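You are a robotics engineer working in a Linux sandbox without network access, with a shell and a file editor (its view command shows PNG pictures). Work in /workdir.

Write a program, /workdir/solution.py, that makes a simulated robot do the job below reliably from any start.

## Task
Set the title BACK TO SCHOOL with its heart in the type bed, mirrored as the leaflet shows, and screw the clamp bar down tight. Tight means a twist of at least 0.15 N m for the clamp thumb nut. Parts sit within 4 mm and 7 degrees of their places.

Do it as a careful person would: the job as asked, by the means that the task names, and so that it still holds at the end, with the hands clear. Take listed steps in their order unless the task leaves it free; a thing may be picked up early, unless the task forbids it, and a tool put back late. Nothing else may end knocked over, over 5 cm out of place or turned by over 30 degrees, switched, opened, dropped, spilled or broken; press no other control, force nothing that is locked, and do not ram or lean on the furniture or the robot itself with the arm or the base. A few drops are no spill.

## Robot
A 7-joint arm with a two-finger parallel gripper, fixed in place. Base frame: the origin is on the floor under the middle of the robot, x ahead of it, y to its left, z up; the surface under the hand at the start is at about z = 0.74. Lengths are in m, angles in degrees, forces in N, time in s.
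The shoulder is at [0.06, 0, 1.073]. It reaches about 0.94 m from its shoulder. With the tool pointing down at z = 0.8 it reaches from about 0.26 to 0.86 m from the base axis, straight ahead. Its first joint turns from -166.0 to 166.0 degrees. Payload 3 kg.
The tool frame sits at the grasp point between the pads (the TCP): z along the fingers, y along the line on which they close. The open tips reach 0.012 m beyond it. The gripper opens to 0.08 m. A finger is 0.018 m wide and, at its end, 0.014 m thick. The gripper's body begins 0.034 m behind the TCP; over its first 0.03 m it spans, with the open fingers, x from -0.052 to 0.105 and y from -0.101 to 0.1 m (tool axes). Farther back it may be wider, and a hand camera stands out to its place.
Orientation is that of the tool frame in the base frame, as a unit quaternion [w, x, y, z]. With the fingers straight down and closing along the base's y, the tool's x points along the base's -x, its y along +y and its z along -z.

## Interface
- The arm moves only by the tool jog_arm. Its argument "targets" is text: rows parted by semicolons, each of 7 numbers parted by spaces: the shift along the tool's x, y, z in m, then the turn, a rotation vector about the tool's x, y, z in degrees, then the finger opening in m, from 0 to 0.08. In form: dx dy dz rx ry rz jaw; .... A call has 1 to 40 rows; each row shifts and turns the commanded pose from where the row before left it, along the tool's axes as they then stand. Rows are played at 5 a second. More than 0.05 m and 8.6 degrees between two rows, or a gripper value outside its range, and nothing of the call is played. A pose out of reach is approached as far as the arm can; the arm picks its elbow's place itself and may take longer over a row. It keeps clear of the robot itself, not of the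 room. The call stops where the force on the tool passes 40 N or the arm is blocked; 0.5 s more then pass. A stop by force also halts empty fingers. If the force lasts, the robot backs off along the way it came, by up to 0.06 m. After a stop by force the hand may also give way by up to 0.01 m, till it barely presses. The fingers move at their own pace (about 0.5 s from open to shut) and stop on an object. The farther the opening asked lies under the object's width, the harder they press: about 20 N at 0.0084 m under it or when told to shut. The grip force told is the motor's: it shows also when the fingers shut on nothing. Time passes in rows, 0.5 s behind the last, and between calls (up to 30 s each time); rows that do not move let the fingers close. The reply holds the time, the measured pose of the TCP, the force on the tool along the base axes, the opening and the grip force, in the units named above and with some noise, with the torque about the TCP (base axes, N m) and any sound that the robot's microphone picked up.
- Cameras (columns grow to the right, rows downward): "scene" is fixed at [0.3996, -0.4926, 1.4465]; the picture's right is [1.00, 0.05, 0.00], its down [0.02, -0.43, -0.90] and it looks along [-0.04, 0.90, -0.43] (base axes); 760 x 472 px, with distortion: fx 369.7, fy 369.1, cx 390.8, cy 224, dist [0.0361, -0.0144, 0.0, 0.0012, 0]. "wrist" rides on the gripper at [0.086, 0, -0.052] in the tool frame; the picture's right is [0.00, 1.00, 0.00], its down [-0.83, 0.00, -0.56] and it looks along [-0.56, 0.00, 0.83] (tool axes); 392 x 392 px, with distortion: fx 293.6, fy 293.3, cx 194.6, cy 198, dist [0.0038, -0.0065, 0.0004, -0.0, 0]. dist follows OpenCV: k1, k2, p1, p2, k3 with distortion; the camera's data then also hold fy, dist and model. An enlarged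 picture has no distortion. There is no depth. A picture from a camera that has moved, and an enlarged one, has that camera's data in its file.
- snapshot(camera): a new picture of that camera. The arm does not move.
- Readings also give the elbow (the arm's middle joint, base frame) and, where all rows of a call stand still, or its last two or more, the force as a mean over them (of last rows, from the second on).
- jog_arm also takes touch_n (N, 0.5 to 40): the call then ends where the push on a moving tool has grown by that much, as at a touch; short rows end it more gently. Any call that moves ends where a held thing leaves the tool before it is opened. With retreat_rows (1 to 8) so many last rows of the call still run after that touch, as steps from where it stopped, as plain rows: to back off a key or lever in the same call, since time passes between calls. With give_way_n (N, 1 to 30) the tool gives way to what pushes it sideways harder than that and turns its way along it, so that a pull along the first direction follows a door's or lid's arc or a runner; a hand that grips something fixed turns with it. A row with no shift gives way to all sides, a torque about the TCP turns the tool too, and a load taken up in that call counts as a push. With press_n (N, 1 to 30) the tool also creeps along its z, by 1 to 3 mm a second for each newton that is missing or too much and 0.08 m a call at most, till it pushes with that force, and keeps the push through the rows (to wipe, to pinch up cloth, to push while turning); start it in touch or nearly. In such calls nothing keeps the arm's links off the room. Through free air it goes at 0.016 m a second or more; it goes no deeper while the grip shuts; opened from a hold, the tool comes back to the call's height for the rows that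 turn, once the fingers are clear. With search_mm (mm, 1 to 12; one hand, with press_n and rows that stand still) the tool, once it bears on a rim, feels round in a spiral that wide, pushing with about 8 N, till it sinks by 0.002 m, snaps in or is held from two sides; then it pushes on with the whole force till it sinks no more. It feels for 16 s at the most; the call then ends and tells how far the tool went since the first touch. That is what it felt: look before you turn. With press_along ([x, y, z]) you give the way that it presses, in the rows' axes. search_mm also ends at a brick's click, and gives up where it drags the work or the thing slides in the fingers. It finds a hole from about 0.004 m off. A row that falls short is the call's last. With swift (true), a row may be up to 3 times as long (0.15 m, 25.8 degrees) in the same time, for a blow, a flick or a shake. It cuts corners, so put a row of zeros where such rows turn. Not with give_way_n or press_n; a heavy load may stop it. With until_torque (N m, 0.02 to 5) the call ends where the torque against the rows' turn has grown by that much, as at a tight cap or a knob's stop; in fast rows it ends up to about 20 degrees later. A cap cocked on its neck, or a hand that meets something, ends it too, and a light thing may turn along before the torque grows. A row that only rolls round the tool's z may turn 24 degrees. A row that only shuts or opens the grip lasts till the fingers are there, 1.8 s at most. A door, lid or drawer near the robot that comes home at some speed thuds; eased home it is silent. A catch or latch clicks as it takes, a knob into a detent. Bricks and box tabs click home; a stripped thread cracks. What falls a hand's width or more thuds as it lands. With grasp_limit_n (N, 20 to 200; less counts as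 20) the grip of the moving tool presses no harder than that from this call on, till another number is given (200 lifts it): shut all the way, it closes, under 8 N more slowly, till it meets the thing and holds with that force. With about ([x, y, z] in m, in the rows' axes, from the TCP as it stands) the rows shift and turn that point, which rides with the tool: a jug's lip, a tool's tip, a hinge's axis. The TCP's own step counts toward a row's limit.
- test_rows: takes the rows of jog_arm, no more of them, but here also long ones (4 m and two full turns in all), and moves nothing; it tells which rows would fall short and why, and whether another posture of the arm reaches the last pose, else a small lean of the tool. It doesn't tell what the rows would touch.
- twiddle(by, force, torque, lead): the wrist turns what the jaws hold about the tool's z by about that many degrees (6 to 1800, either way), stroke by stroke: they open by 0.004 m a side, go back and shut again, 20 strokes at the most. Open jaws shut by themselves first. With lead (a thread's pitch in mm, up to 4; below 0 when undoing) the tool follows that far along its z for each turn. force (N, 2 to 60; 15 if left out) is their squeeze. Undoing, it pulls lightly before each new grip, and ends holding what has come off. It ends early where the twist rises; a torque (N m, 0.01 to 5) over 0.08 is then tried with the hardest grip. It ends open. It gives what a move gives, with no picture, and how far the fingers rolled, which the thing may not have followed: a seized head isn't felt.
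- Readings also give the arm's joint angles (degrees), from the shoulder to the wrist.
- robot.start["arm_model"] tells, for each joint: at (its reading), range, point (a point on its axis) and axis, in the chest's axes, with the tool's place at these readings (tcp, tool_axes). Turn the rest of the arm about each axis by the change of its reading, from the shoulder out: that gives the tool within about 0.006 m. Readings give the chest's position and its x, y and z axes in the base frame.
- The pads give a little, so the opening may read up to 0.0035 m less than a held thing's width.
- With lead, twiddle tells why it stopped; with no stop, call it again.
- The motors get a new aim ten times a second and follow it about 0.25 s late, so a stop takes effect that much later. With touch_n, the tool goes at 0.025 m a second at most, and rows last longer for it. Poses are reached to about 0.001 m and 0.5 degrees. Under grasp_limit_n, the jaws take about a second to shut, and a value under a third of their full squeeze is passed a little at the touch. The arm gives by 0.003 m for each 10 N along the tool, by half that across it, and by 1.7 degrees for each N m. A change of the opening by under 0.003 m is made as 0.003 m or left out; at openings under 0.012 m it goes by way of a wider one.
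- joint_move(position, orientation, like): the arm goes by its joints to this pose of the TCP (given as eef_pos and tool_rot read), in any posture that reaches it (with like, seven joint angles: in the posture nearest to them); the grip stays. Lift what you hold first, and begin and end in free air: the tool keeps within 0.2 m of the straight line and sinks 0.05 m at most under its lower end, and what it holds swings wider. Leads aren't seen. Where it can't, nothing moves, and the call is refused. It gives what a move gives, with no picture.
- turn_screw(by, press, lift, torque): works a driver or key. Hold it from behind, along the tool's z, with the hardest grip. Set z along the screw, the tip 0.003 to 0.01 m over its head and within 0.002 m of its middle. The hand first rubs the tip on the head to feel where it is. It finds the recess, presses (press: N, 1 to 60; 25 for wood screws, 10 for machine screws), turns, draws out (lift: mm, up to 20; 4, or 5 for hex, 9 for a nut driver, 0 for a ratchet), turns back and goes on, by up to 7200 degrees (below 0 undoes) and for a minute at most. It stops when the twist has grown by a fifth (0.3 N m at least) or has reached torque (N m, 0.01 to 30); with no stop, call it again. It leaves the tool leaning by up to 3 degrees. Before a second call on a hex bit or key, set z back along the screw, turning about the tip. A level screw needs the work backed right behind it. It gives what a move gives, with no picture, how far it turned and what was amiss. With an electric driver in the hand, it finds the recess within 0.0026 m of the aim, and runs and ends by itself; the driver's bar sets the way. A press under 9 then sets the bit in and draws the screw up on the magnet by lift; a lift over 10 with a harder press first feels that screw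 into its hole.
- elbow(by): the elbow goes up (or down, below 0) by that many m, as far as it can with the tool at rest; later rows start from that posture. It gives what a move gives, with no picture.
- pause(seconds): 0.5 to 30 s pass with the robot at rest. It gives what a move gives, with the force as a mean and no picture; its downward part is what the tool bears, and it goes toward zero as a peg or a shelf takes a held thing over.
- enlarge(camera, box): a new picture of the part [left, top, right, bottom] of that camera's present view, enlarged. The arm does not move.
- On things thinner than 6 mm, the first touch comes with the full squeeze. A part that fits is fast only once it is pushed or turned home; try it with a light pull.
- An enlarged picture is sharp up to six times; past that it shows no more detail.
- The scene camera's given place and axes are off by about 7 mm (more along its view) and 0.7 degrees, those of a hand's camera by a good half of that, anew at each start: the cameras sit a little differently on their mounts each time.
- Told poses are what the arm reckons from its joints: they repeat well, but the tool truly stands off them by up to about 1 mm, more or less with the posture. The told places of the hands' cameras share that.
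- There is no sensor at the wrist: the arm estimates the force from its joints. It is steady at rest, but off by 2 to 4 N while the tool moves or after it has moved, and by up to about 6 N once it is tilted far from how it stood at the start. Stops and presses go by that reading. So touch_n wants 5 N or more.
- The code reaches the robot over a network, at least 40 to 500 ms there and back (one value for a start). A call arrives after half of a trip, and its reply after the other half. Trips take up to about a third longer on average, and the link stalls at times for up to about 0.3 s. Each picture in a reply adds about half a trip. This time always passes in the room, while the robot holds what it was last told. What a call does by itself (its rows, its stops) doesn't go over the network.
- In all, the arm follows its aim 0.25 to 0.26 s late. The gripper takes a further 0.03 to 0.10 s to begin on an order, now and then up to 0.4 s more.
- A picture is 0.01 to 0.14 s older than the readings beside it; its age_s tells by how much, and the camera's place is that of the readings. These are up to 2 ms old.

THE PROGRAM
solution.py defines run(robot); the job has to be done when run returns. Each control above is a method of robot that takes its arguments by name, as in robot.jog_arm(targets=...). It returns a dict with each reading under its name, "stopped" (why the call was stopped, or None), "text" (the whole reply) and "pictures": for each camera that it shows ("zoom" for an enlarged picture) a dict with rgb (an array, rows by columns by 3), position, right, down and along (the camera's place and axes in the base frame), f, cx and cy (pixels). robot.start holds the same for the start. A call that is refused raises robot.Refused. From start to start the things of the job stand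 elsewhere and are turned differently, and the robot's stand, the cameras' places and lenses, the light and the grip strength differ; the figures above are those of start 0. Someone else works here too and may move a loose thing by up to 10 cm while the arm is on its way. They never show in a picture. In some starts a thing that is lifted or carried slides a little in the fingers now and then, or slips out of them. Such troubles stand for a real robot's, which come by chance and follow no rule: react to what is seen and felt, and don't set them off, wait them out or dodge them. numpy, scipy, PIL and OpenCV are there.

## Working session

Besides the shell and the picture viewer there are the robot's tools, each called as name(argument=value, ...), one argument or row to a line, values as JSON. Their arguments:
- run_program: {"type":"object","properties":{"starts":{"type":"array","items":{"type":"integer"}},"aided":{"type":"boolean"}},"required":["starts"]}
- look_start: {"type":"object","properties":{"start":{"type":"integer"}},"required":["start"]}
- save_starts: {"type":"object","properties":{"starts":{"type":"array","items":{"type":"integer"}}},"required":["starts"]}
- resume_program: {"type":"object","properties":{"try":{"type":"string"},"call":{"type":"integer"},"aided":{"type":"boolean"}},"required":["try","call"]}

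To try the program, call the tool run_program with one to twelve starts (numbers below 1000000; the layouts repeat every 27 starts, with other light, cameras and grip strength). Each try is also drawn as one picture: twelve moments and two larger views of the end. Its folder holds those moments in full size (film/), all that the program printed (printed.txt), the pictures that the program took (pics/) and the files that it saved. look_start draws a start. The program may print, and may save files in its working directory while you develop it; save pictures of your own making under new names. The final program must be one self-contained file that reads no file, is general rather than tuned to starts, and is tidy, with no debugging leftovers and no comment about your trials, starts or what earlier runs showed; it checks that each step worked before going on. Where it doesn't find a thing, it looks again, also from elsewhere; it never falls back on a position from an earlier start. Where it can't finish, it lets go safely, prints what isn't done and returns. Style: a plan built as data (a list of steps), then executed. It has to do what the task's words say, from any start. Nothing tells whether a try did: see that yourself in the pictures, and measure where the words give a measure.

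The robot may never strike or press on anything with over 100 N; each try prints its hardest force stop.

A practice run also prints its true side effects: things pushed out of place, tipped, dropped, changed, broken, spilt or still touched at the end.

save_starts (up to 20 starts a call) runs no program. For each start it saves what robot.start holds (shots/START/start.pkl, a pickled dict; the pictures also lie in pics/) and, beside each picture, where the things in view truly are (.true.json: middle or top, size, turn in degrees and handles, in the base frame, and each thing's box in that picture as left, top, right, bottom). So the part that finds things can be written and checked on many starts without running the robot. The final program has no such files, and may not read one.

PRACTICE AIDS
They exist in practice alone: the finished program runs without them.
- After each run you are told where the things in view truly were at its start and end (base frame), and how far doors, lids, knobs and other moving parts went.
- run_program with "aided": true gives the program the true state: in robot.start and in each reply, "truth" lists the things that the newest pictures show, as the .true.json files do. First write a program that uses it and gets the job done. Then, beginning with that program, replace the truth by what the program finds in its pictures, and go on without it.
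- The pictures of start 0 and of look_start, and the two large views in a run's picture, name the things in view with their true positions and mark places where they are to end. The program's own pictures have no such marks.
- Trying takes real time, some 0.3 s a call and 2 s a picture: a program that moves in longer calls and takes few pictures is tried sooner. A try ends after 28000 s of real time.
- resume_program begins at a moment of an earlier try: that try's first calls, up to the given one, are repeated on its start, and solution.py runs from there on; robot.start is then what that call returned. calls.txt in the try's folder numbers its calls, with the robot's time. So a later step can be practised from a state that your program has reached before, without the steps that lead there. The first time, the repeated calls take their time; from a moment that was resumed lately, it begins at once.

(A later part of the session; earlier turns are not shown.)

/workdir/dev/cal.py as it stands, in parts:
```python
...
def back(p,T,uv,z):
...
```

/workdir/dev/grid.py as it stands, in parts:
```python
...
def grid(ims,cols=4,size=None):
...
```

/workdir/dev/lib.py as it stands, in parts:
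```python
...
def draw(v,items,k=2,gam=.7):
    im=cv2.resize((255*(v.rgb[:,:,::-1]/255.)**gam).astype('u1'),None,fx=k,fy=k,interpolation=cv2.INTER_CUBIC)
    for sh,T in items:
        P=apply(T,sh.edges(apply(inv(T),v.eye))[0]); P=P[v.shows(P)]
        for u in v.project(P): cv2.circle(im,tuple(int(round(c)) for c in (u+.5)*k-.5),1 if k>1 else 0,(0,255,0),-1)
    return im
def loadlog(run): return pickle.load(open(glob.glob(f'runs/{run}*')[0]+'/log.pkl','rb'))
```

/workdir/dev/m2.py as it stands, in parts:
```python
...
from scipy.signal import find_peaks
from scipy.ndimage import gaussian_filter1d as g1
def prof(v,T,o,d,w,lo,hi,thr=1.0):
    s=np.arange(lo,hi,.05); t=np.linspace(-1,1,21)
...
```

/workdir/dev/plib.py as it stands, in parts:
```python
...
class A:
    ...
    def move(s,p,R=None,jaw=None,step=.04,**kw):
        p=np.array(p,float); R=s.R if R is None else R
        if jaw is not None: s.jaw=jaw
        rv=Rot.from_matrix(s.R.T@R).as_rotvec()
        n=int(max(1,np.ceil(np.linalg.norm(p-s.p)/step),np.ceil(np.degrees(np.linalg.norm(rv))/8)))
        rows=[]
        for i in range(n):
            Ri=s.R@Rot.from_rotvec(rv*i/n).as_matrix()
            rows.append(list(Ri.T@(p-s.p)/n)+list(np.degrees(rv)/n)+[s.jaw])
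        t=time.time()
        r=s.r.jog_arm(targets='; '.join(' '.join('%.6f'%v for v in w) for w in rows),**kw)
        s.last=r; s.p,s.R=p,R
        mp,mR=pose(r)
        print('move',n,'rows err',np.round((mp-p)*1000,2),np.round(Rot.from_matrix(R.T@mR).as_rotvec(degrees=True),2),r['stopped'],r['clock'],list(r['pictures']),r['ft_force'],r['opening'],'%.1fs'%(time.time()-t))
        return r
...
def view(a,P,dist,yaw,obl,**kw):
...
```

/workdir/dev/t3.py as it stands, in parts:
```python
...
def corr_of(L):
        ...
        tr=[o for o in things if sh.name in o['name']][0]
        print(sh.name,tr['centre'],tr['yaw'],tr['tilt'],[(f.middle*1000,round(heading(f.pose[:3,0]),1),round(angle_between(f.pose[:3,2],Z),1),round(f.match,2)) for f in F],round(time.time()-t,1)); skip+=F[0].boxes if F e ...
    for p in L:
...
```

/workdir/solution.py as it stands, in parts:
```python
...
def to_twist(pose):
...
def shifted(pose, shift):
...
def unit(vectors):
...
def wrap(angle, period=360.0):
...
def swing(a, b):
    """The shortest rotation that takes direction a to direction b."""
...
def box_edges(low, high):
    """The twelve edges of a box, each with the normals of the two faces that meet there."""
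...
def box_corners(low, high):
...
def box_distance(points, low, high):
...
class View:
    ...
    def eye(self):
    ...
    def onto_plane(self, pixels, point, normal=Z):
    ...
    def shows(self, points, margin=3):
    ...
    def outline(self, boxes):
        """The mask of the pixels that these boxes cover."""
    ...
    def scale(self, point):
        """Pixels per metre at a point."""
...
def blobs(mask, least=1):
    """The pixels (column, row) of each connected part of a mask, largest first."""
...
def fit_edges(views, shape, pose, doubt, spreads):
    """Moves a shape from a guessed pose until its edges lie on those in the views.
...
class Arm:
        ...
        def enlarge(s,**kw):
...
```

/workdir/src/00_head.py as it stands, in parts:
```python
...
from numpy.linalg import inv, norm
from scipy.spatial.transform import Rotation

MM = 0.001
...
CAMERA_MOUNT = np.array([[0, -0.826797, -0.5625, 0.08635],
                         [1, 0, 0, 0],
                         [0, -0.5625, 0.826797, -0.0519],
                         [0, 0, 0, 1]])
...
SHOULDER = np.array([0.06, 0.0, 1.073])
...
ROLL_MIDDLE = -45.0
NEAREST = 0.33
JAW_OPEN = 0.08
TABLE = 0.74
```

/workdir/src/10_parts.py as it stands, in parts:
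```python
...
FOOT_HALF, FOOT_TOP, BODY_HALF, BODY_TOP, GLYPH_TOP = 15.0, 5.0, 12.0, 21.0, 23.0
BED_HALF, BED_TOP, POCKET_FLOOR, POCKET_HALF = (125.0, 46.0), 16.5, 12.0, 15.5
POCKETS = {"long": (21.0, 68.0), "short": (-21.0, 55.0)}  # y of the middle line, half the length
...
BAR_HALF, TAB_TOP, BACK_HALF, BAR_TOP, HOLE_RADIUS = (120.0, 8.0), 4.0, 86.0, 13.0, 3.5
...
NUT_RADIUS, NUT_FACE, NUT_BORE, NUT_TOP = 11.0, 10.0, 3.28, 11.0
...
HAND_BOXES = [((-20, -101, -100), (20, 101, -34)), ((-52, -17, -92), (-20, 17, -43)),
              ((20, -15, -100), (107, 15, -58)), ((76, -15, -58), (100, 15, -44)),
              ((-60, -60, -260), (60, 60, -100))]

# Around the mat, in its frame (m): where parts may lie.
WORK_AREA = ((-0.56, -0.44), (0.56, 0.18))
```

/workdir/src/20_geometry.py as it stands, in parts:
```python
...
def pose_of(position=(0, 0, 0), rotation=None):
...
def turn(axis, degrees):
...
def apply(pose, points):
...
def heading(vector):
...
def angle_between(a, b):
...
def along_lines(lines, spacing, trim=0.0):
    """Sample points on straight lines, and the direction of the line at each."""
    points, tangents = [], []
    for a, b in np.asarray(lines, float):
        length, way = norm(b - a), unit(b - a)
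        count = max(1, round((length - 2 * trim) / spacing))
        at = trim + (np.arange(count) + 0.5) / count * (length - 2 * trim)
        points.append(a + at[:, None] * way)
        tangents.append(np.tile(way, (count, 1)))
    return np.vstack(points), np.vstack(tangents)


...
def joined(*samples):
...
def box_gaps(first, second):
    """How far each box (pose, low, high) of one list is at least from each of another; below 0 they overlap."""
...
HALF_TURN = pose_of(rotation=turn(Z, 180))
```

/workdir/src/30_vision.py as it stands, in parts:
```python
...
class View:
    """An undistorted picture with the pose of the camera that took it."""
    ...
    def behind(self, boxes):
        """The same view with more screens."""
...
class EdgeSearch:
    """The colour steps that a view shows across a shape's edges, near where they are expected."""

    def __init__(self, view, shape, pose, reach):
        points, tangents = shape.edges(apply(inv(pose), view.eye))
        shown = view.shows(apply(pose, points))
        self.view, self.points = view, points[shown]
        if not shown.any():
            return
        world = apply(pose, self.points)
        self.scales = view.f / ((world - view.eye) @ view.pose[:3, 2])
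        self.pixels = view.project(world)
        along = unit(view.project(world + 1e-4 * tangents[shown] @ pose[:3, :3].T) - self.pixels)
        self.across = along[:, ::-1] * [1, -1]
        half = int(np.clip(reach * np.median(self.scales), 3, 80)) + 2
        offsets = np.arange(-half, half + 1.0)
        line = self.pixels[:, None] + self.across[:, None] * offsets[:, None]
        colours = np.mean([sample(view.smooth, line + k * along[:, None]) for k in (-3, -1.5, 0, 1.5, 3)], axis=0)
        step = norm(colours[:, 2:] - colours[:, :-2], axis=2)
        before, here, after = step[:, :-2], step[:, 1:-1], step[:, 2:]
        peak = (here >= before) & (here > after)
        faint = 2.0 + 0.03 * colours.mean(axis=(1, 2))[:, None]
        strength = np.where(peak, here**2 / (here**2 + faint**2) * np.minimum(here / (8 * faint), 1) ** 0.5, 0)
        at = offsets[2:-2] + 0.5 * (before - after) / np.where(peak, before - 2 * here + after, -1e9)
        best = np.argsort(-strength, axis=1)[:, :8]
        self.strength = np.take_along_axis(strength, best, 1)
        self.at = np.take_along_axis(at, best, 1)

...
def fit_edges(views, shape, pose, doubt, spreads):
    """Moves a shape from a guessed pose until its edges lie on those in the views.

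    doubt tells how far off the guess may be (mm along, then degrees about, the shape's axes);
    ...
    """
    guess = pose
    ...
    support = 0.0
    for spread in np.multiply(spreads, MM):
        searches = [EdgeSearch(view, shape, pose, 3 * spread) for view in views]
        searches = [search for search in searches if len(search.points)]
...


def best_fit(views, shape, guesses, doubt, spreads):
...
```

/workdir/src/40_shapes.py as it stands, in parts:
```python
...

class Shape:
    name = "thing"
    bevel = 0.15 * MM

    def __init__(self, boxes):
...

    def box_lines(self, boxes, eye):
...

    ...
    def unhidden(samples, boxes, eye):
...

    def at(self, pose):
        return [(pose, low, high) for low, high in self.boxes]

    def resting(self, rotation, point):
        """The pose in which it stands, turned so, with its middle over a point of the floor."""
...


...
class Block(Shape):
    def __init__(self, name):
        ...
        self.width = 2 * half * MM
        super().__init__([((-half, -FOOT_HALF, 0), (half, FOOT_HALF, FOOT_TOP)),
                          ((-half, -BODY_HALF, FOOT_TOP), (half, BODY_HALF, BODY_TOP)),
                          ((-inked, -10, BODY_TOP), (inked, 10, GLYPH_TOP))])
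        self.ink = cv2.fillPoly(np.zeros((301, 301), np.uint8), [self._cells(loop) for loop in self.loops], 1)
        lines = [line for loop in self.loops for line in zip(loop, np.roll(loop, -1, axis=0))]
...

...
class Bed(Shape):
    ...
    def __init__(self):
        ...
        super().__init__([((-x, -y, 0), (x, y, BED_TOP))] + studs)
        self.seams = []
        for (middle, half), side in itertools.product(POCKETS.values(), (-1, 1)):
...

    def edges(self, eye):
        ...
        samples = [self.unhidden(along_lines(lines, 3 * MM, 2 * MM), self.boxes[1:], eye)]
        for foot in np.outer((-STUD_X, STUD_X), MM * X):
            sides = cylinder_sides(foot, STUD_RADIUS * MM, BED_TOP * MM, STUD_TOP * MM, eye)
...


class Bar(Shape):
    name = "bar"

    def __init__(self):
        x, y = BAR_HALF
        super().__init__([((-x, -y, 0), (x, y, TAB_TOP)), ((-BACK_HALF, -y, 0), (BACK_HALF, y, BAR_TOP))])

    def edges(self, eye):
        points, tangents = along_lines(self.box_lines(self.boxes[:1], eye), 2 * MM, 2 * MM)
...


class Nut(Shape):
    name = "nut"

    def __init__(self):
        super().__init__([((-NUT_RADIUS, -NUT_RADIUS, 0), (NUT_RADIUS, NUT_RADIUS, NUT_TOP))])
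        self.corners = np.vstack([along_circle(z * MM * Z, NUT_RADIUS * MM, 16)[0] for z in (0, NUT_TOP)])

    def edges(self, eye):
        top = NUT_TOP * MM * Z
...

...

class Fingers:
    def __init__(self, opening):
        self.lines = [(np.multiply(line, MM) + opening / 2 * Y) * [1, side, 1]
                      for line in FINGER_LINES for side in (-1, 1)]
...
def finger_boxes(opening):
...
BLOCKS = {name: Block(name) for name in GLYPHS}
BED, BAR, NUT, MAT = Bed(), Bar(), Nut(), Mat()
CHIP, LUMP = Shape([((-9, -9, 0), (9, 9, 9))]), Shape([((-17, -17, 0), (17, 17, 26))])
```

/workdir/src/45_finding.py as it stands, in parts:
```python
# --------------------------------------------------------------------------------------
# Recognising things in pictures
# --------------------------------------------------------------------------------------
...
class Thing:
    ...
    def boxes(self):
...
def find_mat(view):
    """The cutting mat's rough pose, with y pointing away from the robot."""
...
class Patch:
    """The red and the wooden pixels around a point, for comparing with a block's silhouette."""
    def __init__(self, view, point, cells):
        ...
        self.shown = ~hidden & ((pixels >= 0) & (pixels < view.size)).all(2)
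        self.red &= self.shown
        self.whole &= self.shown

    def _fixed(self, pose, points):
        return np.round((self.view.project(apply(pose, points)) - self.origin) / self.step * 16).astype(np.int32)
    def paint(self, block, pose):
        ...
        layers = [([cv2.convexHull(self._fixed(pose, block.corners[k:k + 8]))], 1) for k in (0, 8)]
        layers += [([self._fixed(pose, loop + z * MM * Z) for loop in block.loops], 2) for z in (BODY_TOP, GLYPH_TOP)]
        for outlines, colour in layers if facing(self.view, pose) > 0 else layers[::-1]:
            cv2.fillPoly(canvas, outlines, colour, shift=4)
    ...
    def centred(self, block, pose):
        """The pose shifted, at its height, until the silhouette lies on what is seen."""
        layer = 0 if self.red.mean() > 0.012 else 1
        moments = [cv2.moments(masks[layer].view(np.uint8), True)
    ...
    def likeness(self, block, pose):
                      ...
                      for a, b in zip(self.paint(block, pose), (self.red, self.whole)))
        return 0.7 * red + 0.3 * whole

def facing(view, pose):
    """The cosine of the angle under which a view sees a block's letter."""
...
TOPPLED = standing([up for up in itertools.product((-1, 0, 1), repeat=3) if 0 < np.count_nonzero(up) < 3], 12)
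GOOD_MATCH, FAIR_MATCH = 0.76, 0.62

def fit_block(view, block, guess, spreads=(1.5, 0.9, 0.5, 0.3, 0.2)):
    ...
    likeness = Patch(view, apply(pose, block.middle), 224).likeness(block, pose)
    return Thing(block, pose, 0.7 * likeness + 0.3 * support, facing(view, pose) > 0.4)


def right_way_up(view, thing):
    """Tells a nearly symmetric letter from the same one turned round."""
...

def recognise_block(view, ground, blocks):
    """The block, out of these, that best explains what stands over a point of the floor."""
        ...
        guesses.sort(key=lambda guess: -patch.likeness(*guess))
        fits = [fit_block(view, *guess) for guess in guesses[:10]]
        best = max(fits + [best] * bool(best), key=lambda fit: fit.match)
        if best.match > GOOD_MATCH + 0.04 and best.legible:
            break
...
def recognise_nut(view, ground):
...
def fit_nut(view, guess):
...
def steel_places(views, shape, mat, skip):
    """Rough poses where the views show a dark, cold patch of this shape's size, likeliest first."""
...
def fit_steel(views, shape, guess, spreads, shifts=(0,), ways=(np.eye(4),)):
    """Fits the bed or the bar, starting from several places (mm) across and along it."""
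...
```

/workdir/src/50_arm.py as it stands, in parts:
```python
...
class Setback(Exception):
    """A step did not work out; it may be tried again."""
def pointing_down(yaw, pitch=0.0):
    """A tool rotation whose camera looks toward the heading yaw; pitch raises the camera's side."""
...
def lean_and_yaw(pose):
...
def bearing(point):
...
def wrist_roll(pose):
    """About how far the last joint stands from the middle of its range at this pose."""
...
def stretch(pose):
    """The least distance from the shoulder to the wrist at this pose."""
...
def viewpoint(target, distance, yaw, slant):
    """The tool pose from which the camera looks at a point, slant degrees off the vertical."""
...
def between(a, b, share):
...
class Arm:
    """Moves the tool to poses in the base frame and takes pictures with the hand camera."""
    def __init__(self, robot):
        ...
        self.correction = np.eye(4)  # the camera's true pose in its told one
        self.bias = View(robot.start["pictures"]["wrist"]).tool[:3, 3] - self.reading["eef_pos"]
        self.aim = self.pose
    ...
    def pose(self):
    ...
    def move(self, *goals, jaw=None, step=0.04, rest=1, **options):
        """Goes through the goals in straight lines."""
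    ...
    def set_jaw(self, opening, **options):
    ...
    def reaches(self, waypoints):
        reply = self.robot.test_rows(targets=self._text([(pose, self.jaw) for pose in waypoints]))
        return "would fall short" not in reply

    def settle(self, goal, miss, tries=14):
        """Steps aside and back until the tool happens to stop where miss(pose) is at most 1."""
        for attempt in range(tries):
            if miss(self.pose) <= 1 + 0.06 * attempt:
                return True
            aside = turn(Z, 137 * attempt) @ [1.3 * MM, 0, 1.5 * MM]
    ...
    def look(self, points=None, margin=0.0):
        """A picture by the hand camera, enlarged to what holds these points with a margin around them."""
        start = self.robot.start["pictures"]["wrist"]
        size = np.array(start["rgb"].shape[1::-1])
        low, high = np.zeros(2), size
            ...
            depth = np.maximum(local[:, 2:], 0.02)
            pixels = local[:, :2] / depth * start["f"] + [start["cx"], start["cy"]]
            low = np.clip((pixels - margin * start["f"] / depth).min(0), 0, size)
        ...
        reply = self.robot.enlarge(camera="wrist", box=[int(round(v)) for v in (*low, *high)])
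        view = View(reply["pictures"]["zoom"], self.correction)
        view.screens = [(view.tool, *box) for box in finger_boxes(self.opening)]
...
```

View /workdir/v/a.png

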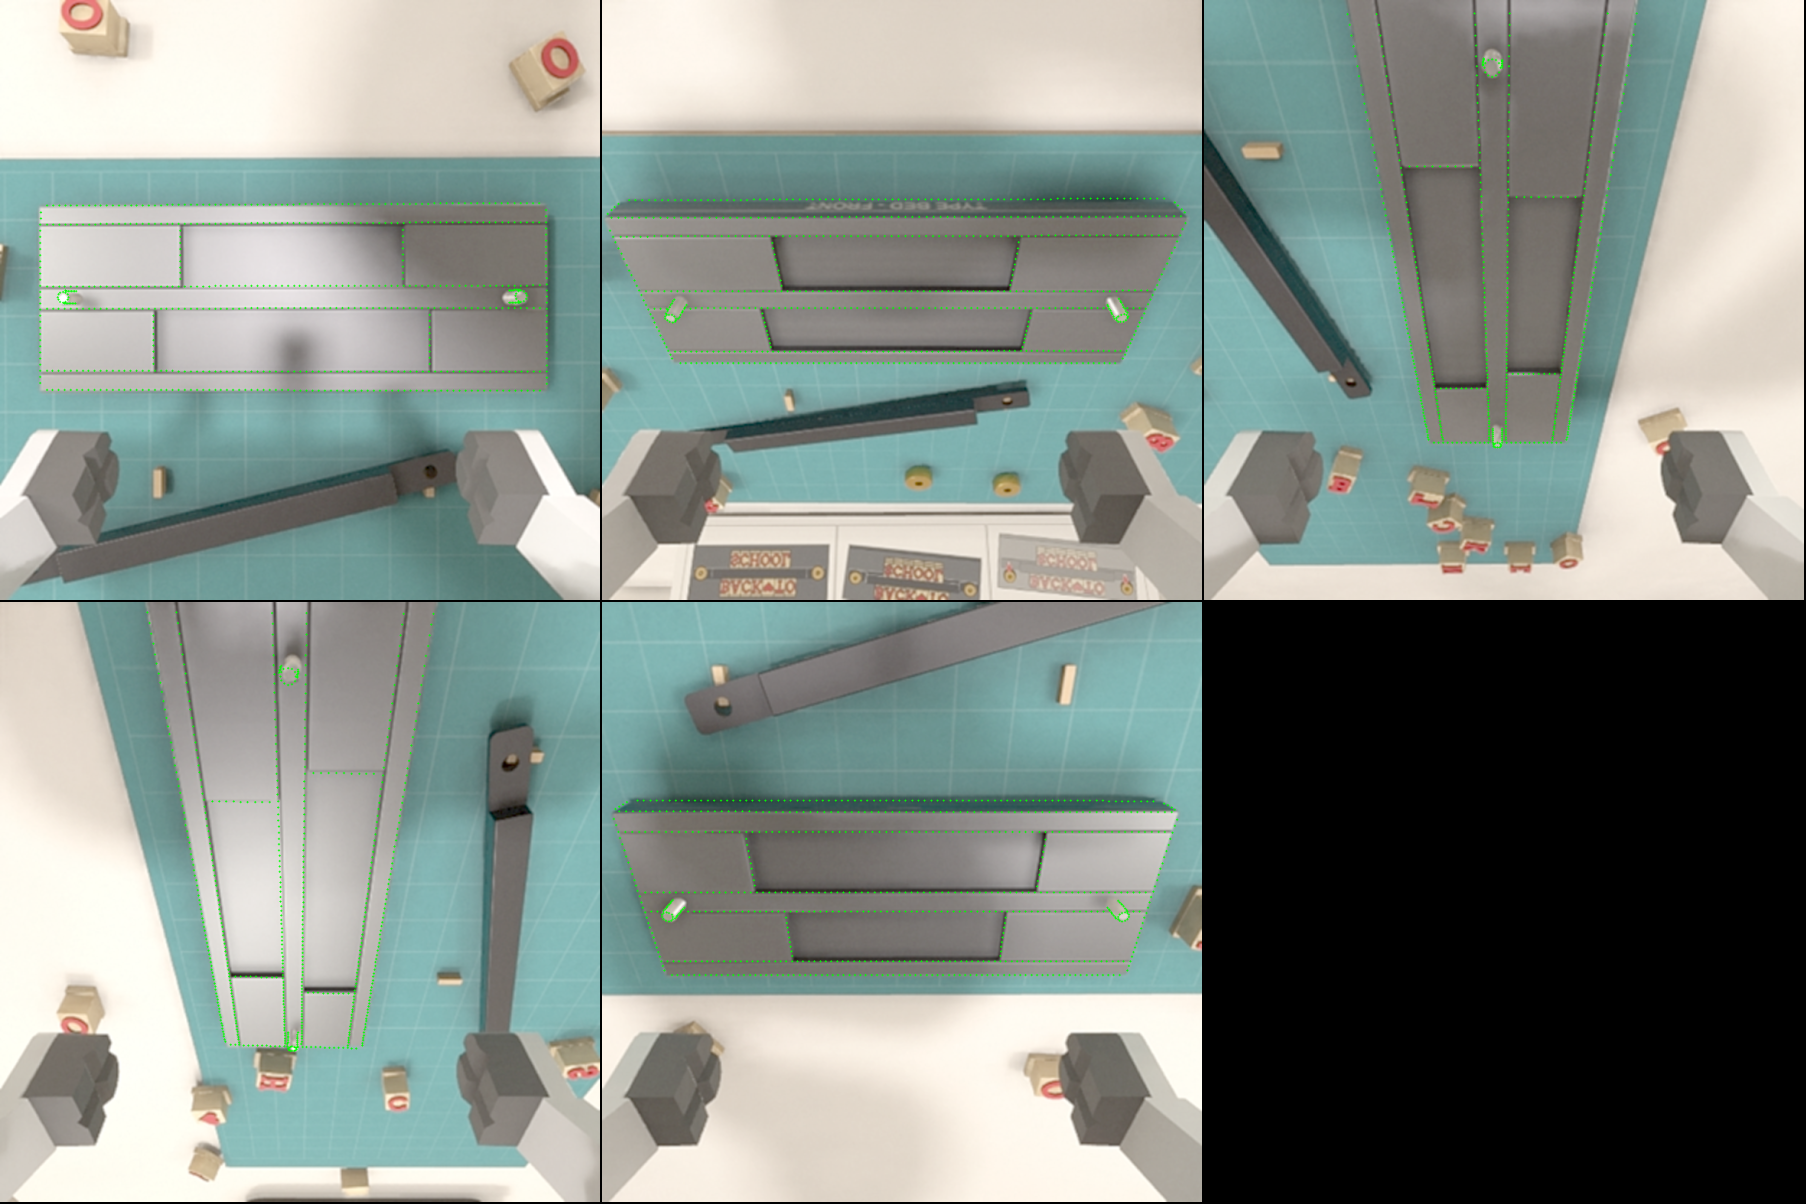

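```bash
cd /workdir && python3 - <<'E'
p='/workdir/src/30_vision.py'; s=open(p).read()
s=s.replace('''    """The colour steps that a view shows across a shape's edges, near where they are expected."""

    def __init__(self, view, shape, pose, reach):
        points, tangents = shape.edges(apply(inv(pose), view.eye))
''','''    """The colour steps across a shape's edges, or the dark lines of its grooves, near where they are expected."""

    def __init__(self, view, shape, pose, reach, grooves):
        points, tangents = (shape.grooves if grooves else shape.edges)(apply(inv(pose), view.eye))
''')
s=s.replace('''        step = norm(colours[:, 2:] - colours[:, :-2], axis=2)
''','''        if grooves:
            width = max(0.8, 0.3 * MM * np.median(self.scales))
            step = np.maximum(0, np.diff(gaussian_filter1d(colours.sum(2), width), 2) * (1 + width**2))
        else:
            step = norm(colours[:, 2:] - colours[:, :-2], axis=2)
''')
s=s.replace('3, 80)) + 2','3, 80)) + 4')
s=s.replace('''[EdgeSearch(view, shape, pose, 3 * spread) for view in views]''','''[EdgeSearch(view, shape, pose, 3 * spread, grooves) for view in views for grooves in (False, True)]''')
open(p,'w').write(s)
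p='/workdir/src/00_head.py'; s=open(p).read()
s=s.replace('from scipy.spatial','from scipy.ndimage import gaussian_filter1d\nfrom scipy.spatial')
open(p,'w').write(s)
p='/workdir/src/20_geometry.py'; s=open(p).read()
s=s.replace('    points, tangents = [], []\n','    points, tangents = [np.zeros((0, 3))], [np.zeros((0, 3))]\n')
open(p,'w').write(s)
p='/workdir/src/40_shapes.py'; s=open(p).read()
s=s.replace('''    def at(self, pose):''','''    def grooves(self, _eye):
        return along_lines([], MM)

    def at(self, pose):''')
a=s.index('        self.seams = []'); b=s.index('        for foot in np.outer')
s=s[:a]+'''        self.seams, self.rims = [], []
        for (middle, half), side in itertools.product(POCKETS.values(), (-1, 1)):
            wall, end = middle + side * POCKET_HALF, side * half
            self.seams += [MM * np.array([(k * half, wall, BED_TOP), (k * x, wall, BED_TOP)]) for k in (-1, 1)]
            self.rims += [(MM * np.array([(k * half, wall, BED_TOP) for k in (-1, 1)]), -side * Y, 3 * MM),
                          (MM * np.array([(end, middle + k * POCKET_HALF, BED_TOP) for k in (-1, 1)]), -side * X, MM)]

    def _pocket_walls(self, eye, thin):
        """A pocket's wall shows as a dark line when seen edge on or from behind, else as a step at its rim."""
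        for ends, inward, spacing in self.rims:
            way = eye - ends.mean(0)
            depth = (BED_TOP - POCKET_FLOOR) * MM * (way @ inward > 0)
            if thin == (depth * (way @ inward) < 1.2 * MM * way[2]):
                yield along_lines([ends - self.bevel * (inward + Z) - thin * 0.4 * depth * Z], spacing, 2 * MM)

    def grooves(self, eye):
        seams = along_lines(self.seams - self.bevel * Z, 2 * MM, 2 * MM)
        return self.unhidden(joined(seams, *self._pocket_walls(eye, True)), self.boxes[1:], eye)

    def edges(self, eye):
        samples = [along_lines(self.box_lines(self.boxes[:1], eye), 3 * MM, 2 * MM), *self._pocket_walls(eye, False)]
'''+s[b:]
s=s.replace('''class Fingers:
    def __init__(self, opening):
''','''class Fingers(Shape):
    def __init__(self, opening):
        super().__init__(np.divide(finger_boxes(opening), MM))
''')
open(p,'w').write(s)
p='/workdir/src/45_finding.py'; s=open(p).read()
s=s.replace('''        self.whole &= self.shown
''','''        self.whole &= self.shown
        self.red_weight = min(0.7, 20 * self.red.mean() + 0.1)
''')
s=s.replace("layer = 0 if self.red.mean() > 0.012 else 1","layer = 0 if facing(self.view, pose) > 0.3 else 1")
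s=s.replace("return 0.7 * red + 0.3 * whole","return self.red_weight * red + (1 - self.red_weight) * whole")
s=s.replace("0.7 * likeness + 0.3 * support","(likeness + support) / 2")
s=s.replace('''def right_way_up(''','''def polish(view, thing):
    """Fits a block again from poses rocked about its letter, for as long as that does better."""
    top = pose_of(GLYPH_TOP * MM * Z)
    rocks = [top @ pose_of(rotation=turn(turn(Z, way) @ X, 7)) @ inv(top) for way in range(0, 360, 60)]
    while True:
        best = max((fit_block(view, thing.shape, thing.pose @ rock, (0.6, 0.4, 0.3, 0.2)) for rock in rocks),
                   key=lambda fit: fit.match)
        if best.match < thing.match + 0.005:
            return thing
        thing = best


def right_way_up(''')
s=s.replace('''        fits = [fit_block(view, *guess) for guess in guesses[:10]]
        best = max(fits + [best] * bool(best), key=lambda fit: fit.match)
''','''        fits = sorted((fit_block(view, *guess) for guess in guesses[:16]), key=lambda fit: -fit.match)
        best = max([polish(view, fit) for fit in fits[:2]] + [best] * bool(best), key=lambda fit: fit.match)
''')
open(p,'w').write(s)
p='/workdir/dev/lib.py'; s=open(p).read()
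s=s.replace("P=apply(T,sh.edges(apply(inv(T),v.eye))[0])","e=apply(inv(T),v.eye); P=apply(T,joined(sh.edges(e),sh.grooves(e))[0])")
open(p,'w').write(s)
p='/workdir/dev/t3.py'; s=open(p).read()
s=s.replace("[(f.middle*1000,round(heading(f.pose[:3,0]),1),round(angle_between(f.pose[:3,2],Z),1),round(f.match,2)) for f in F]","['%s %.1f %.1f %.2f'%(f.middle*1000,heading(f.pose[:3,0]),angle_between(f.pose[:3,2],Z),f.match) for f in F[:2]]")
open(p,'w').write(s)
E
python3 dev/t4.py; python3 dev/t3.py
```

```text
{'name': 'steel type bed', 'centre': [0.575, -0.05, 0.761], 'size': [0.25, 0.092, 0.03], 'yaw': -90.0, 'tilt': 0, 'foot_top_z': [0.746, 0.776], 'box': [376, 192, 432, 266]}
12 [ -2.61   2.08 236.77] [ 0.83  0.31 -0.55 -0.41  0.7   0.03] 0.85
21 [  -2.45 -140.34  185.97] [ 0.24  0.58 -0.18 -0.33  0.08 -0.01] 0.81
30 [140.5   -2.03 186.39] [-0.58  0.38 -0.13 -0.18 -0.48  0.02] 0.79
39 [-140.78    2.28  186.42] [ 0.43  0.35 -0.26 -0.25 -0.08  0.05] 0.87
48 [  2.25 109.87 207.11] [ 0.51  0.35 -0.15  0.3   0.23 -0.04] 0.78
[ 2.96  7.27 -5.95  0.11 -0.36 -0.14] 0.882885021007289
mat [-3.5  -1.53 -1.05 -0.26 -0.01 -0.02] 0.8359891468741983
bed [0.341, 0.43, 0.759] -39.0 5 ['[339.53 429.11 759.76] -39.0 3.5 0.86', '[352.52 418.36 762.93] 141.2 1.4 0.66'] 3.3
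bar [0.624, 0.407, 0.752] 134.0 0 ['[622.97 404.81 750.74] 133.7 0.3 0.85', '[600.57 430.04 748.61] 132.2 2.3 0.70'] 2.1
far heart ty 171.0 12 -> heart 173 10 [-3.47 -1.83  2.23] 0.84 True 0.6s
far letter o -78.0 0 -> O 102 0 [-1.24 -2.12  0.29] 0.89 True 0.6s
far letter l 141.0 0 -> L 140 1 [-0.79 -1.51 -2.18] 0.89 True 0.6s
far letter k 117.0 0 -> K 117 2 [-2.64 -1.88  1.35] 0.83 True 0.7s
far letter o -63.0 0 -> O 117 0 [-2.35 -1.05  2.96] 0.86 True 0.6s
  bed [ 0.64  1.59 -0.92  1.9  -0.1  -0.21] [0.8444037951217597, 0.74654844213024]
  bed [ 0.19  1.84 -1.79  1.1   0.04 -0.24] [0.8649681431325058, 0.7576953467678686]
[ 1.37  0.84 -4.78 -0.39 -0.04 -0.16] 0.8719859422405678
mat [ 3.64  5.51 -0.45 -0.23  0.03 -0.36] 0.8819052212463754
bed [0.625, -0.1, 0.761] -90.0 0 ['[625.53 -98.78 761.47] -90.0 0.6 0.74', '[ 627.66 -129.21  754.55] -90.1 1.8 0.55'] 3.2
bar [0.753, -0.106, 0.752] -82.0 0 ['[ 754.75 -104.28  749.05] -81.7 2.7 0.84', '[749.73 -72.88 750.24] -80.6 3.6 0.66'] 1.8
far letter a 123.0 0 -> A 123 1 [-0.22  0.02  2.11] 0.88 True 0.6s
far letter t -153.0 0 -> T -153 3 [-0.62  0.23  3.3 ] 0.84 True 0.6s
far letter s 3.0 0 -> S 3 0 [-0.77  0.63  1.37] 0.89 True 0.6s
far letter c -117.0 0 -> C -117 1 [ 1.12  1.37 -0.77] 0.86 True 0.6s
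far letter h -170.0 90 -> heart 100 90 [-3.07 11.79 33.05] 0.70 False 4.3s
  bed [ 0.78  0.33 -0.6   0.68  0.36  0.29] [0.8092596049281168, 0.7086000628582105]
  bed [ 1.01  0.66 -0.8   0.27  0.06  0.29] [0.8560686770232069, 0.755087595760311]
near letter h -170.0 90 -> H -17 89 [ 1.32 -0.31 -0.68] 0.84 True 3.8s
[-0.22  0.05  6.59 -0.1  -0.44 -0.01] 0.8803324549088177
mat [-15.49  -0.81  -1.34   0.22   0.07   0.72] 0.8564256571379241
bed [0.663, 0.263, 0.761] 75.0 0 ['[663.46 264.33 761.14] 75.0 0.6 0.71', '[672.12 295.6  760.41] -105.0 0.5 0.52'] 3.3
bar [0.855, 0.32, 0.752] 87.0 0 ['[855.24 322.23 752.38] -92.5 3.1 0.82', '[853.69 298.71 752.86] -93.0 1.8 0.75'] 1.7
far letter k -108.0 13 -> K -108 14 [-0.17  0.81  0.51] 0.83 True 0.9s
far letter o -47.0 12 -> O -47 12 [-0.11  1.18  1.26] 0.82 True 0.8s
far letter c -149.0 22 -> C -149 22 [-1.43  0.82  1.35] 0.83 True 0.9s
far letter c 21.0 0 -> C 21 0 [ 0.38  1.72 -0.28] 0.88 True 0.6s
far letter t -52.0 17 -> T -52 16 [1.03 1.44 0.72] 0.85 True 0.6s
far heart ty 95.0 90 -> heart 116 92 [ 1.04 -0.06 -2.92] 0.84 False 3.7s
far letter o -168.0 0 -> O 12 1 [-1.5   0.33  3.35] 0.89 True 0.6s
  bed [-2.08  0.22 -0.87  0.72  0.21  0.18] [0.7854452863678523, 0.6881678703147275]
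  bed [-2.81 -0.43 -0.22 -0.09  0.17  0.3 ] [0.7759983019772565, 0.6817934680852359]
near heart ty 95.0 90 -> heart 87 91 [ 0.7  -0.45 -0.69] 0.83 False 4.2s
near letter t -52.0 17 -> T -52 16 [0.17 0.03 0.95] 0.85 True 0.6s
near letter c -149.0 22 -> C -148 22 [-0.4  -0.53  0.47] 0.77 True 4.2s
```

```bash
cd /workdir && cat > dev/t5.py <<'E'
exec(open('dev/t3.py').read().split('ims=[]')[0])
ims=[]
for run,i in(('009_start22',6),('009_start24',17)):
    L=loadlog(run); C=corr_of(L); p=L[i]; v=View(p,C); o=p['thing']; g=np.r_[np.array(o['centre'][:2])+.003,.746]
    pa=Patch(v,g+.013*Z,84); f=lambda r,w:np.dstack([w*100,w*160*~r,w*255]).astype('u1')
    ims.append(f(pa.red,pa.whole)); print(pa.red_weight)
    G=[(b,pa.centred(b,b.resting(R,g))) for b in BLOCKS.values() for R in (TOPPLED if i==6 else TIPPED)]; G.sort(key=lambda q:-pa.likeness(*q))
    for b,T in G[:4]:
        t=fit_block(v,b,T); print(b.name,T[2,:3],pa.likeness(b,T),t.match,t.middle); ims.append(f(*pa.paint(b,T)))
    t=recognise_block(v,g,BLOCKS.values()); ims.append(draw(v,[(t.shape,t.pose)],2)[150:-150,150:-150])
cv2.imwrite('v/a.png',grid(ims,6,280))
E
python3 dev/t5.py
```

```text
[ 1.37  0.84 -4.78 -0.39 -0.04 -0.16] 0.8719859422405678
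0.4146258503401361
H [0. 1. 0.] 0.6974355874081416 0.6667938311711439 [ 0.53 -0.26  0.78]
H [ 0. -1.  0.] 0.6909259060119217 0.6675130693158814 [ 0.53 -0.26  0.78]
C [-1.  0.  0.] 0.6886699836533039 0.6666417297296686 [ 0.53 -0.27  0.75]
O [-1.  0.  0.] 0.6873917443230615 0.6813019472016191 [ 0.53 -0.27  0.75]
[-0.22  0.05  6.59 -0.1  -0.44 -0.01] 0.8803324549088177
0.7
C [-0.34  0.    0.94] 0.47154413222032354 0.7734778842556954 [0.58 0.58 0.75]
C [ 0.34 -0.    0.94] 0.4708194582680066 0.4489247843419957 [0.57 0.57 0.76]
C [ 0.34 -0.    0.94] 0.4623323914837608 0.4602010440741845 [0.57 0.57 0.77]
E [-0.34  0.    0.94] 0.4601217650286453 0.5271835306742247 [0.58 0.58 0.76]
```

View /workdir/v/a.png

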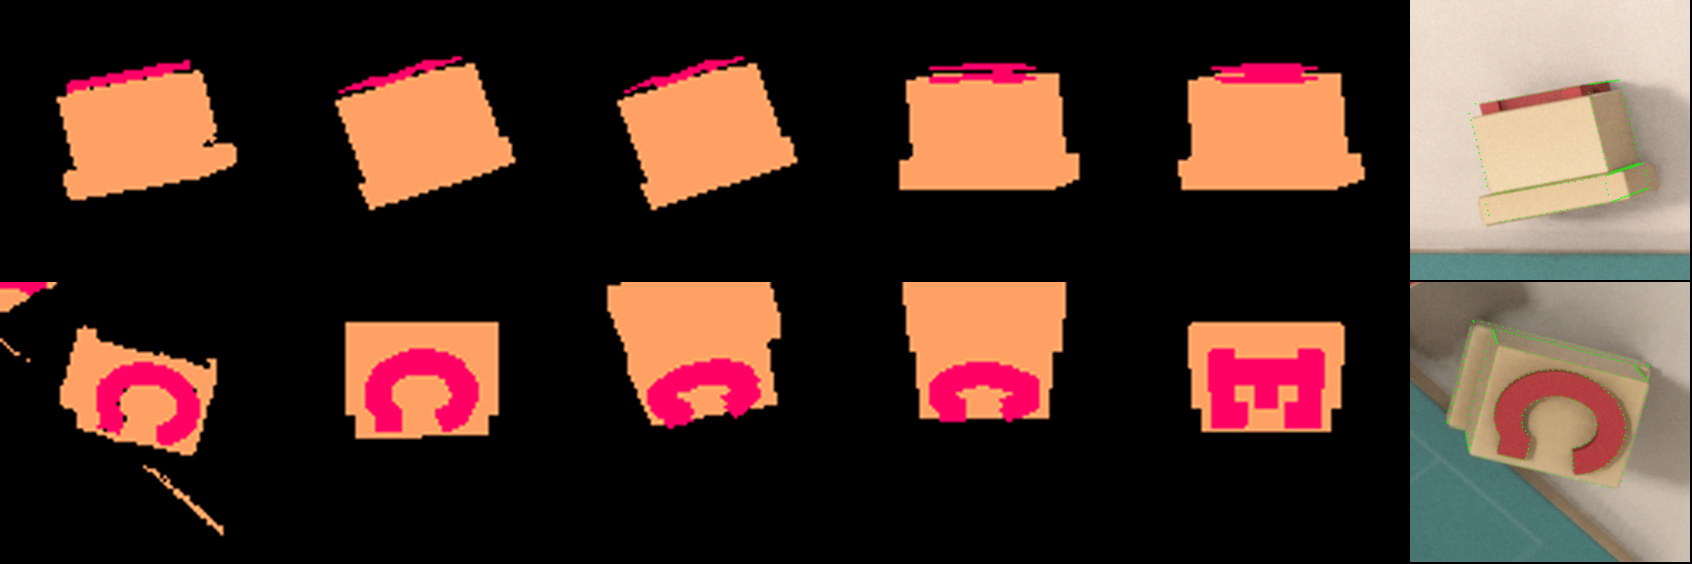

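```bash
cd /workdir && python3 - <<'E'
p='/workdir/src/45_finding.py'; s=open(p).read()
s=s.replace('''        self.red &= self.shown
        self.whole &= self.shown
        self.red_weight = min(0.7, 20 * self.red.mean() + 0.1)
''','''        self.whole = self._middle_part(self.whole & self.shown)
        self.red &= self.whole
        self.red_weight = min(0.7, 12 * self.red.mean() + 0.05)

    def _middle_part(self, mask):
        brush = np.ones((self.cells // 30 | 1,) * 2, np.uint8)
        solid = cv2.morphologyEx(mask.astype(np.uint8), cv2.MORPH_CLOSE, brush)
        count, labels = cv2.connectedComponents(cv2.morphologyEx(solid, cv2.MORPH_OPEN, brush))
        inner = labels[self.cells // 3:-self.cells // 3, self.cells // 3:-self.cells // 3]
        return (labels == 1 + np.bincount(inner.ravel(), minlength=count + 1)[1:].argmax()) & self.shown
''')
s=s.replace('''        layers += [([self._fixed(pose, loop + z * MM * Z) for loop in block.loops], 2) for z in (BODY_TOP, GLYPH_TOP)]
''','''        foot, top = ([self._fixed(pose, loop + z * MM * Z) for loop in block.loops] for z in (BODY_TOP, GLYPH_TOP))
        layers += [([a + (b - a) * k // 4 for a, b in zip(foot, top)], 2) for k in range(5)]
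''')
open(p,'w').write(s)
E
python3 dev/t3.py | grep -E "^(far|near)"
```

```text
far heart ty 171.0 12 -> heart 173 10 [-3.47 -1.83  2.22] 0.84 True 0.6s
far letter o -78.0 0 -> O 102 0 [-1.24 -2.12  0.29] 0.90 True 0.6s
far letter l 141.0 0 -> L 140 1 [-0.79 -1.5  -2.19] 0.89 True 0.6s
far letter k 117.0 0 -> K 117 2 [-2.63 -1.89  1.33] 0.85 True 0.6s
far letter o -63.0 0 -> O 117 0 [-2.35 -1.07  2.87] 0.88 True 0.6s
far letter a 123.0 0 -> A 123 1 [-0.22  0.02  2.12] 0.88 True 0.7s
far letter t -153.0 0 -> T -153 3 [-0.63  0.23  3.33] 0.84 True 0.6s
far letter s 3.0 0 -> S 3 0 [-0.78  0.63  1.38] 0.89 True 0.7s
far letter c -117.0 0 -> C -117 1 [ 1.12  1.36 -0.78] 0.88 True 0.6s
far letter h -170.0 90 -> K -90 90 [0.76 0.41 0.4 ] 0.82 False 5.0s
near letter h -170.0 90 -> H -17 89 [ 1.32 -0.31 -0.69] 0.85 True 5.0s
far letter k -108.0 13 -> K -108 14 [-0.52  0.71  0.93] 0.83 True 0.9s
far letter o -47.0 12 -> O -47 12 [-0.11  1.18  1.26] 0.82 True 0.9s
far letter c -149.0 22 -> C -149 22 [-1.43  0.82  1.35] 0.83 True 1.1s
far letter c 21.0 0 -> C 21 0 [ 0.37  1.72 -0.27] 0.88 True 0.7s
far letter t -52.0 17 -> T -52 16 [1.03 1.44 0.73] 0.86 True 0.7s
far heart ty 95.0 90 -> heart 116 92 [ 1.04 -0.06 -2.91] 0.84 False 4.6s
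far letter o -168.0 0 -> O 12 1 [-1.51  0.33  3.36] 0.90 True 0.6s
near heart ty 95.0 90 -> T 111 93 [-0.56 -0.07  2.34] 0.78 False 5.2s
near letter t -52.0 17 -> T -52 16 [0.17 0.03 0.95] 0.86 True 0.7s
near letter c -149.0 22 -> C -148 22 [-0.41 -0.52  0.49] 0.86 True 1.1s
```

```bash
cd /workdir && python3 - <<'E'
p='/workdir/src/40_shapes.py'; s=open(p).read()
s=s.replace('''class Shape:
    name = "thing"
    bevel = 0.15 * MM
''','''class Pinch:
    """Two opposite faces of a box (mm) that the pads may take, and a box whose faces they must keep off."""

    def __init__(self, axis, box, keep_off=None):
        self.axis = np.eye(3)[axis]
        self.centre, self.width = np.mean(box, axis=0) * MM, np.ptp(box, axis=0)[axis] * MM
        self.faces = self._faces(axis, *box)
        self.keep_off = np.vstack(self._faces(axis, *keep_off)) if keep_off else np.zeros((0, 3))

    @staticmethod
    def _faces(axis, low, high):
        steps = [np.arange(a + 0.5, b, 1.0) for a, b in zip(low, high)]
        return MM * np.array([list(itertools.product(*steps[:axis], [at], *steps[axis + 1:]))
                              for at in (low[axis], high[axis])])


class Shape:
    name = "thing"
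    bevel = 0.15 * MM
    twins = (np.eye(4),)  # turns that leave it looking the same
    misfits = tuple(itertools.product((0, -6, 6, -12, 12, -17, 17), (0, -12, 12, -22, 22)))  # of a grip: roll, skew
''')
s=s.replace('''        super().__init__([((-half, -FOOT_HALF, 0), (half, FOOT_HALF, FOOT_TOP)),
                          ((-half, -BODY_HALF, FOOT_TOP), (half, BODY_HALF, BODY_TOP)),
                          ((-inked, -10, BODY_TOP), (inked, 10, GLYPH_TOP))])
''','''        foot = (-half, -FOOT_HALF, 0), (half, FOOT_HALF, FOOT_TOP)
        body = (-half, -BODY_HALF, FOOT_TOP), (half, BODY_HALF, BODY_TOP)
        super().__init__([foot, body, ((-inked, -10, BODY_TOP), (inked, 10, GLYPH_TOP))])
        self.pinches = [Pinch(1, body, keep_off=foot), Pinch(0, ((-half, -BODY_HALF, 2), body[1]))]
        if name == "O":
            self.twins = (np.eye(4), HALF_TURN)
''')
s=s.replace('''    name = "bar"
''','''    name = "bar"
    twins = (np.eye(4), HALF_TURN)
''')
s=s.replace('''(BACK_HALF, y, BAR_TOP))])
''','''(BACK_HALF, y, BAR_TOP))])
        self.pinches = [Pinch(1, ((at - 12, -y, 0), (at + 12, y, BAR_TOP))) for at in (0, 20)]
''')
s=s.replace('''    name = "nut"
''','''    name = "nut"
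    twins = tuple(pose_of(rotation=turn(Z, yaw)) for yaw in range(0, 360, 15))
    misfits = ((0, 0),)
''')
s=s.replace('''for z in (0, NUT_TOP)])
''','''for z in (0, NUT_TOP)])
        self.pinches = [Pinch(1, ((-6, -NUT_RADIUS, 0), (6, NUT_RADIUS, NUT_TOP)))]
''')
s=s.replace('''    def at(self, pose):
        return [(pose, low, high) for low, high in self.boxes]''','''    def at(self, pose, margin=0.0):
        return [(pose, low - margin, high + margin) for low, high in self.boxes]''')
s=s.replace("CHIP, LUMP =","HAND = Shape(HAND_BOXES)\nCHIP, LUMP =")
open(p,'w').write(s)

p='/workdir/src/45_finding.py'; s=open(p).read()
a=s.index('def right_way_up('); b=s.index('def recognise_block(')
s=s[:a]+'''def reread(view, thing):
    """Tries every letter, both ways up, in a block's place."""
    fits = [fit_block(view, block, thing.pose @ way, (0.4, 0.2, 0.12))
            for block in BLOCKS.values() for way in (np.eye(4), HALF_TURN)]
    return max(fits, key=lambda fit: fit.match)


'''+s[b:]
s=s.replace("GOOD_MATCH, FAIR_MATCH = 0.76, 0.62","GOOD_MATCH, FAIR_MATCH = 0.78, 0.62").replace("GOOD_MATCH + 0.04","GOOD_MATCH")
open(p,'w').write(s)

p='/workdir/src/10_parts.py'; s=open(p).read()
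s=s.rstrip().replace("# Around the mat, in its frame (m): where parts may lie.","# Around the mat, in its frame (m): where parts may lie, and what the hand keeps out of (origin, lean, box).")+'''
KEEP_OUT = {"leaflet": ((0, 0.18, 0), -27, (-0.27, 0, 0), (0.25, 0.1, 0.33)),
            "tray": ((0.48, 0, 0), 0, (0, -0.16, 0), (0.3, 0.16, 0.09)),
            "back wall": ((0, 0.36, 0), 0, (-1, 0, 0), (1, 0.1, 1)),
            "side wall": ((-0.66, 0, 0), 0, (-0.1, -1, 0), (0, 1, 1))}


'''
open(p,'w').write(s)

p='/workdir/src/50_arm.py'; s=open(p).read()
s=s.replace('''        self.bias = View(''','''        self.cast = 0.0  # how much warmer than usual its pictures are
        self.bias = View(''',1)
s=s.replace('View(reply["pictures"]["zoom"], self.correction)','View(reply["pictures"]["zoom"], self.correction, self.cast)')
s=s.replace('''            if miss(self.pose) <= 1 + 0.06 * attempt:
''','''            note("settle", attempt, md(inv(goal) @ self.pose), miss(self.pose))  # DEV
            if miss(self.pose) <= 1 + 0.06 * attempt:
''')
open(p,'w').write(s)
p='/workdir/src/00_head.py'; s=open(p).read()
s=s.replace('NEAREST = 0.33\n','NEAREST, LONGEST_STRETCH = 0.33, 0.716\nPITCH_RANGE = (-25, 45)\n')
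open(p,'w').write(s)
E
cat > src/55_bench.py <<'E'
# --------------------------------------------------------------------------------------
# What stands where on the bench, and where the hand has room
# --------------------------------------------------------------------------------------


@dataclass
class Grasp:
    tool: np.ndarray
    part: np.ndarray
    pinch: Pinch
    opening: float
    ready: bool  # whether the part can be put in its place from this grasp


def within_reach(tool):
    return (stretch(tool) < LONGEST_STRETCH and abs(wrist_roll(tool)) < 155
            and norm((tool[:3, 3] - SHOULDER)[:2]) > NEAREST - 0.05)


def set_down_lean(up):
    """How to lean the tool so that a held part's up (in the tool's axes) stands as upright as it can."""
    pitch = np.clip(np.degrees(np.arctan2(up[0], -up[2])), *PITCH_RANGE)
    roll = np.clip(np.degrees(np.arcsin(np.clip(up[1], -1, 1))), -8, 8)
    return turn(X, -roll) @ turn(Y, pitch)


def leaning_grips(thing):
    """Tool rotations in which the pads can take a thing as it lies, each with a cost."""
    for twin, pinch, (roll, skew) in itertools.product(thing.shape.twins, thing.shape.pinches, thing.shape.misfits):
        part = thing.pose @ twin
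        for closing in np.outer((1, -1), part[:3, :3] @ pinch.axis):
            level = pointing_down(heading(closing) - 90 + skew) @ turn(X, roll - np.degrees(np.arcsin(closing[2] * 0.999)))
            if abs(level[2, 1]) > 0.4:
                continue
            for pitch in range(PITCH_RANGE[0], PITCH_RANGE[1] + 1, 5):
                rotation = level @ turn(Y, pitch)
                up = part[:3, 2] @ rotation
                left = angle_between(set_down_lean(up) @ up, -Z)
                cost = abs(pitch) / 40 + abs(roll) / 6 + abs(skew) / 8 + abs(pinch.centre[0]) / 0.02
                yield cost + max(0, left - 10) / 5, part, pinch, rotation


def deepest_grip(part, pinch, rotation, floor):
    """The tool pose of this rotation whose pads cover most of both faces, or None if they cover too little."""
    centre = apply(part, pinch.centre)
    x, z = MM * np.arange(-14, 14.1, 1.0), MM * np.arange(-22, 4.1, 0.5)

    def covered(points, margin):
        local = (apply(part, points) - centre) @ rotation
        across = np.abs(local[:, 0] - x[:, None]) < (9 + margin) * MM
        along = np.abs(local[:, 2] - z[:, None] - 2.5 * MM) < (8.5 + margin) * MM
        return across.astype(float) @ along.T

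    area = np.minimum(*(covered(face, -0.5) for face in pinch.faces)) * (covered(pinch.keep_off, 2.5) == 0)
    tips = np.vstack([box_corners(*box) for box in finger_boxes(pinch.width + 0.008)])
    heights = centre[2] + x[:, None] * rotation[2, 0] + z * rotation[2, 2] + (tips @ rotation[2]).min() - floor
    score = np.minimum(area, 190) * (heights > 0) + 8 * np.minimum(heights / MM, 3) - 0.5 * np.abs(x / MM)[:, None]
    i, k = np.unravel_index(score.argmax(), score.shape)
    if area[i, k] < 30 or heights[i, k] <= 0:
        return None
    return pose_of(centre + rotation @ [x[i], 0, z[k]], rotation)


class Bench:
    def __init__(self, mat):
        self.mat = mat
        self.things = []

    def loose(self, shape):
        return [thing for thing in self.things if thing.shape is shape and not thing.placed]

    @property
    def bed(self):
        return next(iter(self.loose(BED)), None)

    def move_bed(self, pose):
        change = pose @ inv(self.bed.pose)
        for thing in self.things:
            if thing.placed or thing.shape is BED:
                thing.pose = change @ thing.pose

    def fixtures(self):
        return [(self.mat @ pose_of(origin, turn(X, lean)), np.array(low), np.array(high))
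                for origin, lean, low, high in KEEP_OUT.values()]

    def boxes(self, but=(), margin=0.0):
        return [box for thing in self.things if thing not in but for box in thing.shape.at(thing.pose, margin)]

    def floor(self, point):
        """The point of the table, the mat or the bed that lies under a point."""
        height = TABLE
        for pose, low, high in MAT.at(self.mat) + (self.bed.boxes[:1] if self.bed else []):
            x, y, _ = apply(inv(pose), point)
            if low[0] < x < high[0] and low[1] < y < high[1]:
                height = apply(pose, [x, y, high[2]])[2]
        return np.array([point[0], point[1], height])

    def in_work_area(self, point):
        return box_distance(apply(inv(self.mat), point)[:2], *WORK_AREA) == 0

    def room(self, tool, opening, but=()):
        """By how much the fingers and the hand clear everything, beyond the hand's safety margin."""
        sunk = shifted(self.mat, -1.5 * MM * Z)
        ground = MAT.at(sunk) + [(sunk, np.array([-1, -1, -0.1]), np.array([1, 1, 0]))]
        fingers, hand = [(tool, *box) for box in finger_boxes(opening)], HAND.at(tool, 3.5 * MM)
        gaps = box_gaps(fingers + hand, ground + self.fixtures() + self.boxes(but))
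        gaps[:, :len(ground)] *= 100
        return gaps.min()

    def grasps(self, thing, ready_grips, tool_now):
        """Ways to take a thing, best first: those that let it go straight to its place, then leaning ones."""
        def effort(rotation):
            return abs(wrist_roll(pose_of(thing.middle, rotation)) - wrist_roll(tool_now)) / 300

        def with_room(tool, part, pinch, ready):
            if tool is not None and within_reach(tool):
                width = 2 * np.abs(apply(inv(tool) @ part, pinch.faces)[..., 1]).max()
                for gap in (6 * MM, 3.5 * MM, 1.8 * MM):
                    opening = width + 2 * gap
                    own = box_gaps([(tool, *box) for box in finger_boxes(opening)] + HAND.at(tool), thing.shape.at(part))
                    if own.min() > 0.5 * MM and self.room(tool, opening, [thing]) > gap / 3:
                        return [Grasp(tool, part, pinch, opening, ready)]
            return []

        straight = [(cost + effort((thing.pose @ twin @ grip)[:3, :3]), thing.pose @ twin, grip)
                    for twin in thing.shape.twins for cost, grip in ready_grips]
        for _, part, grip in sorted(straight, key=lambda option: option[0]):
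            yield from with_room(part @ grip, part, thing.shape.pinches[0], True)
        leaning = [(cost + effort(rotation), part, pinch, rotation) for cost, part, pinch, rotation in leaning_grips(thing)
                   if stretch(pose_of(apply(part, pinch.centre), rotation)) < LONGEST_STRETCH + 0.012]
        for _, part, pinch, rotation in sorted(leaning, key=lambda option: option[0]):
            yield from with_room(deepest_grip(part, pinch, rotation, thing.corners[:, 2].min()), part, pinch, False)

    def resting_places(self, thing, grip, opening, tool_now):
        """Tool poses that stand a held thing on a free, level spot within easy reach, nearest first."""
        lean, yaw = set_down_lean(grip[2, :3]), lean_and_yaw(tool_now)[1]
        others = self.fixtures() + self.boxes([thing])
        spots = [self.floor(apply(self.mat, [x, y, 0]))
                 for x in np.arange(-0.36, 0.37, 0.02) for y in np.arange(-0.33, 0.1, 0.02)]
        spots = [spot for spot in spots if 0.45 < norm((spot - SHOULDER)[:2]) < 0.75]
        options = sorted(itertools.product(spots, (0, -30, 30, -60, 60, -90, 90)),
                         key=lambda option: norm((option[0] - tool_now[:3, 3])[:2]) + abs(option[1]) / 700)
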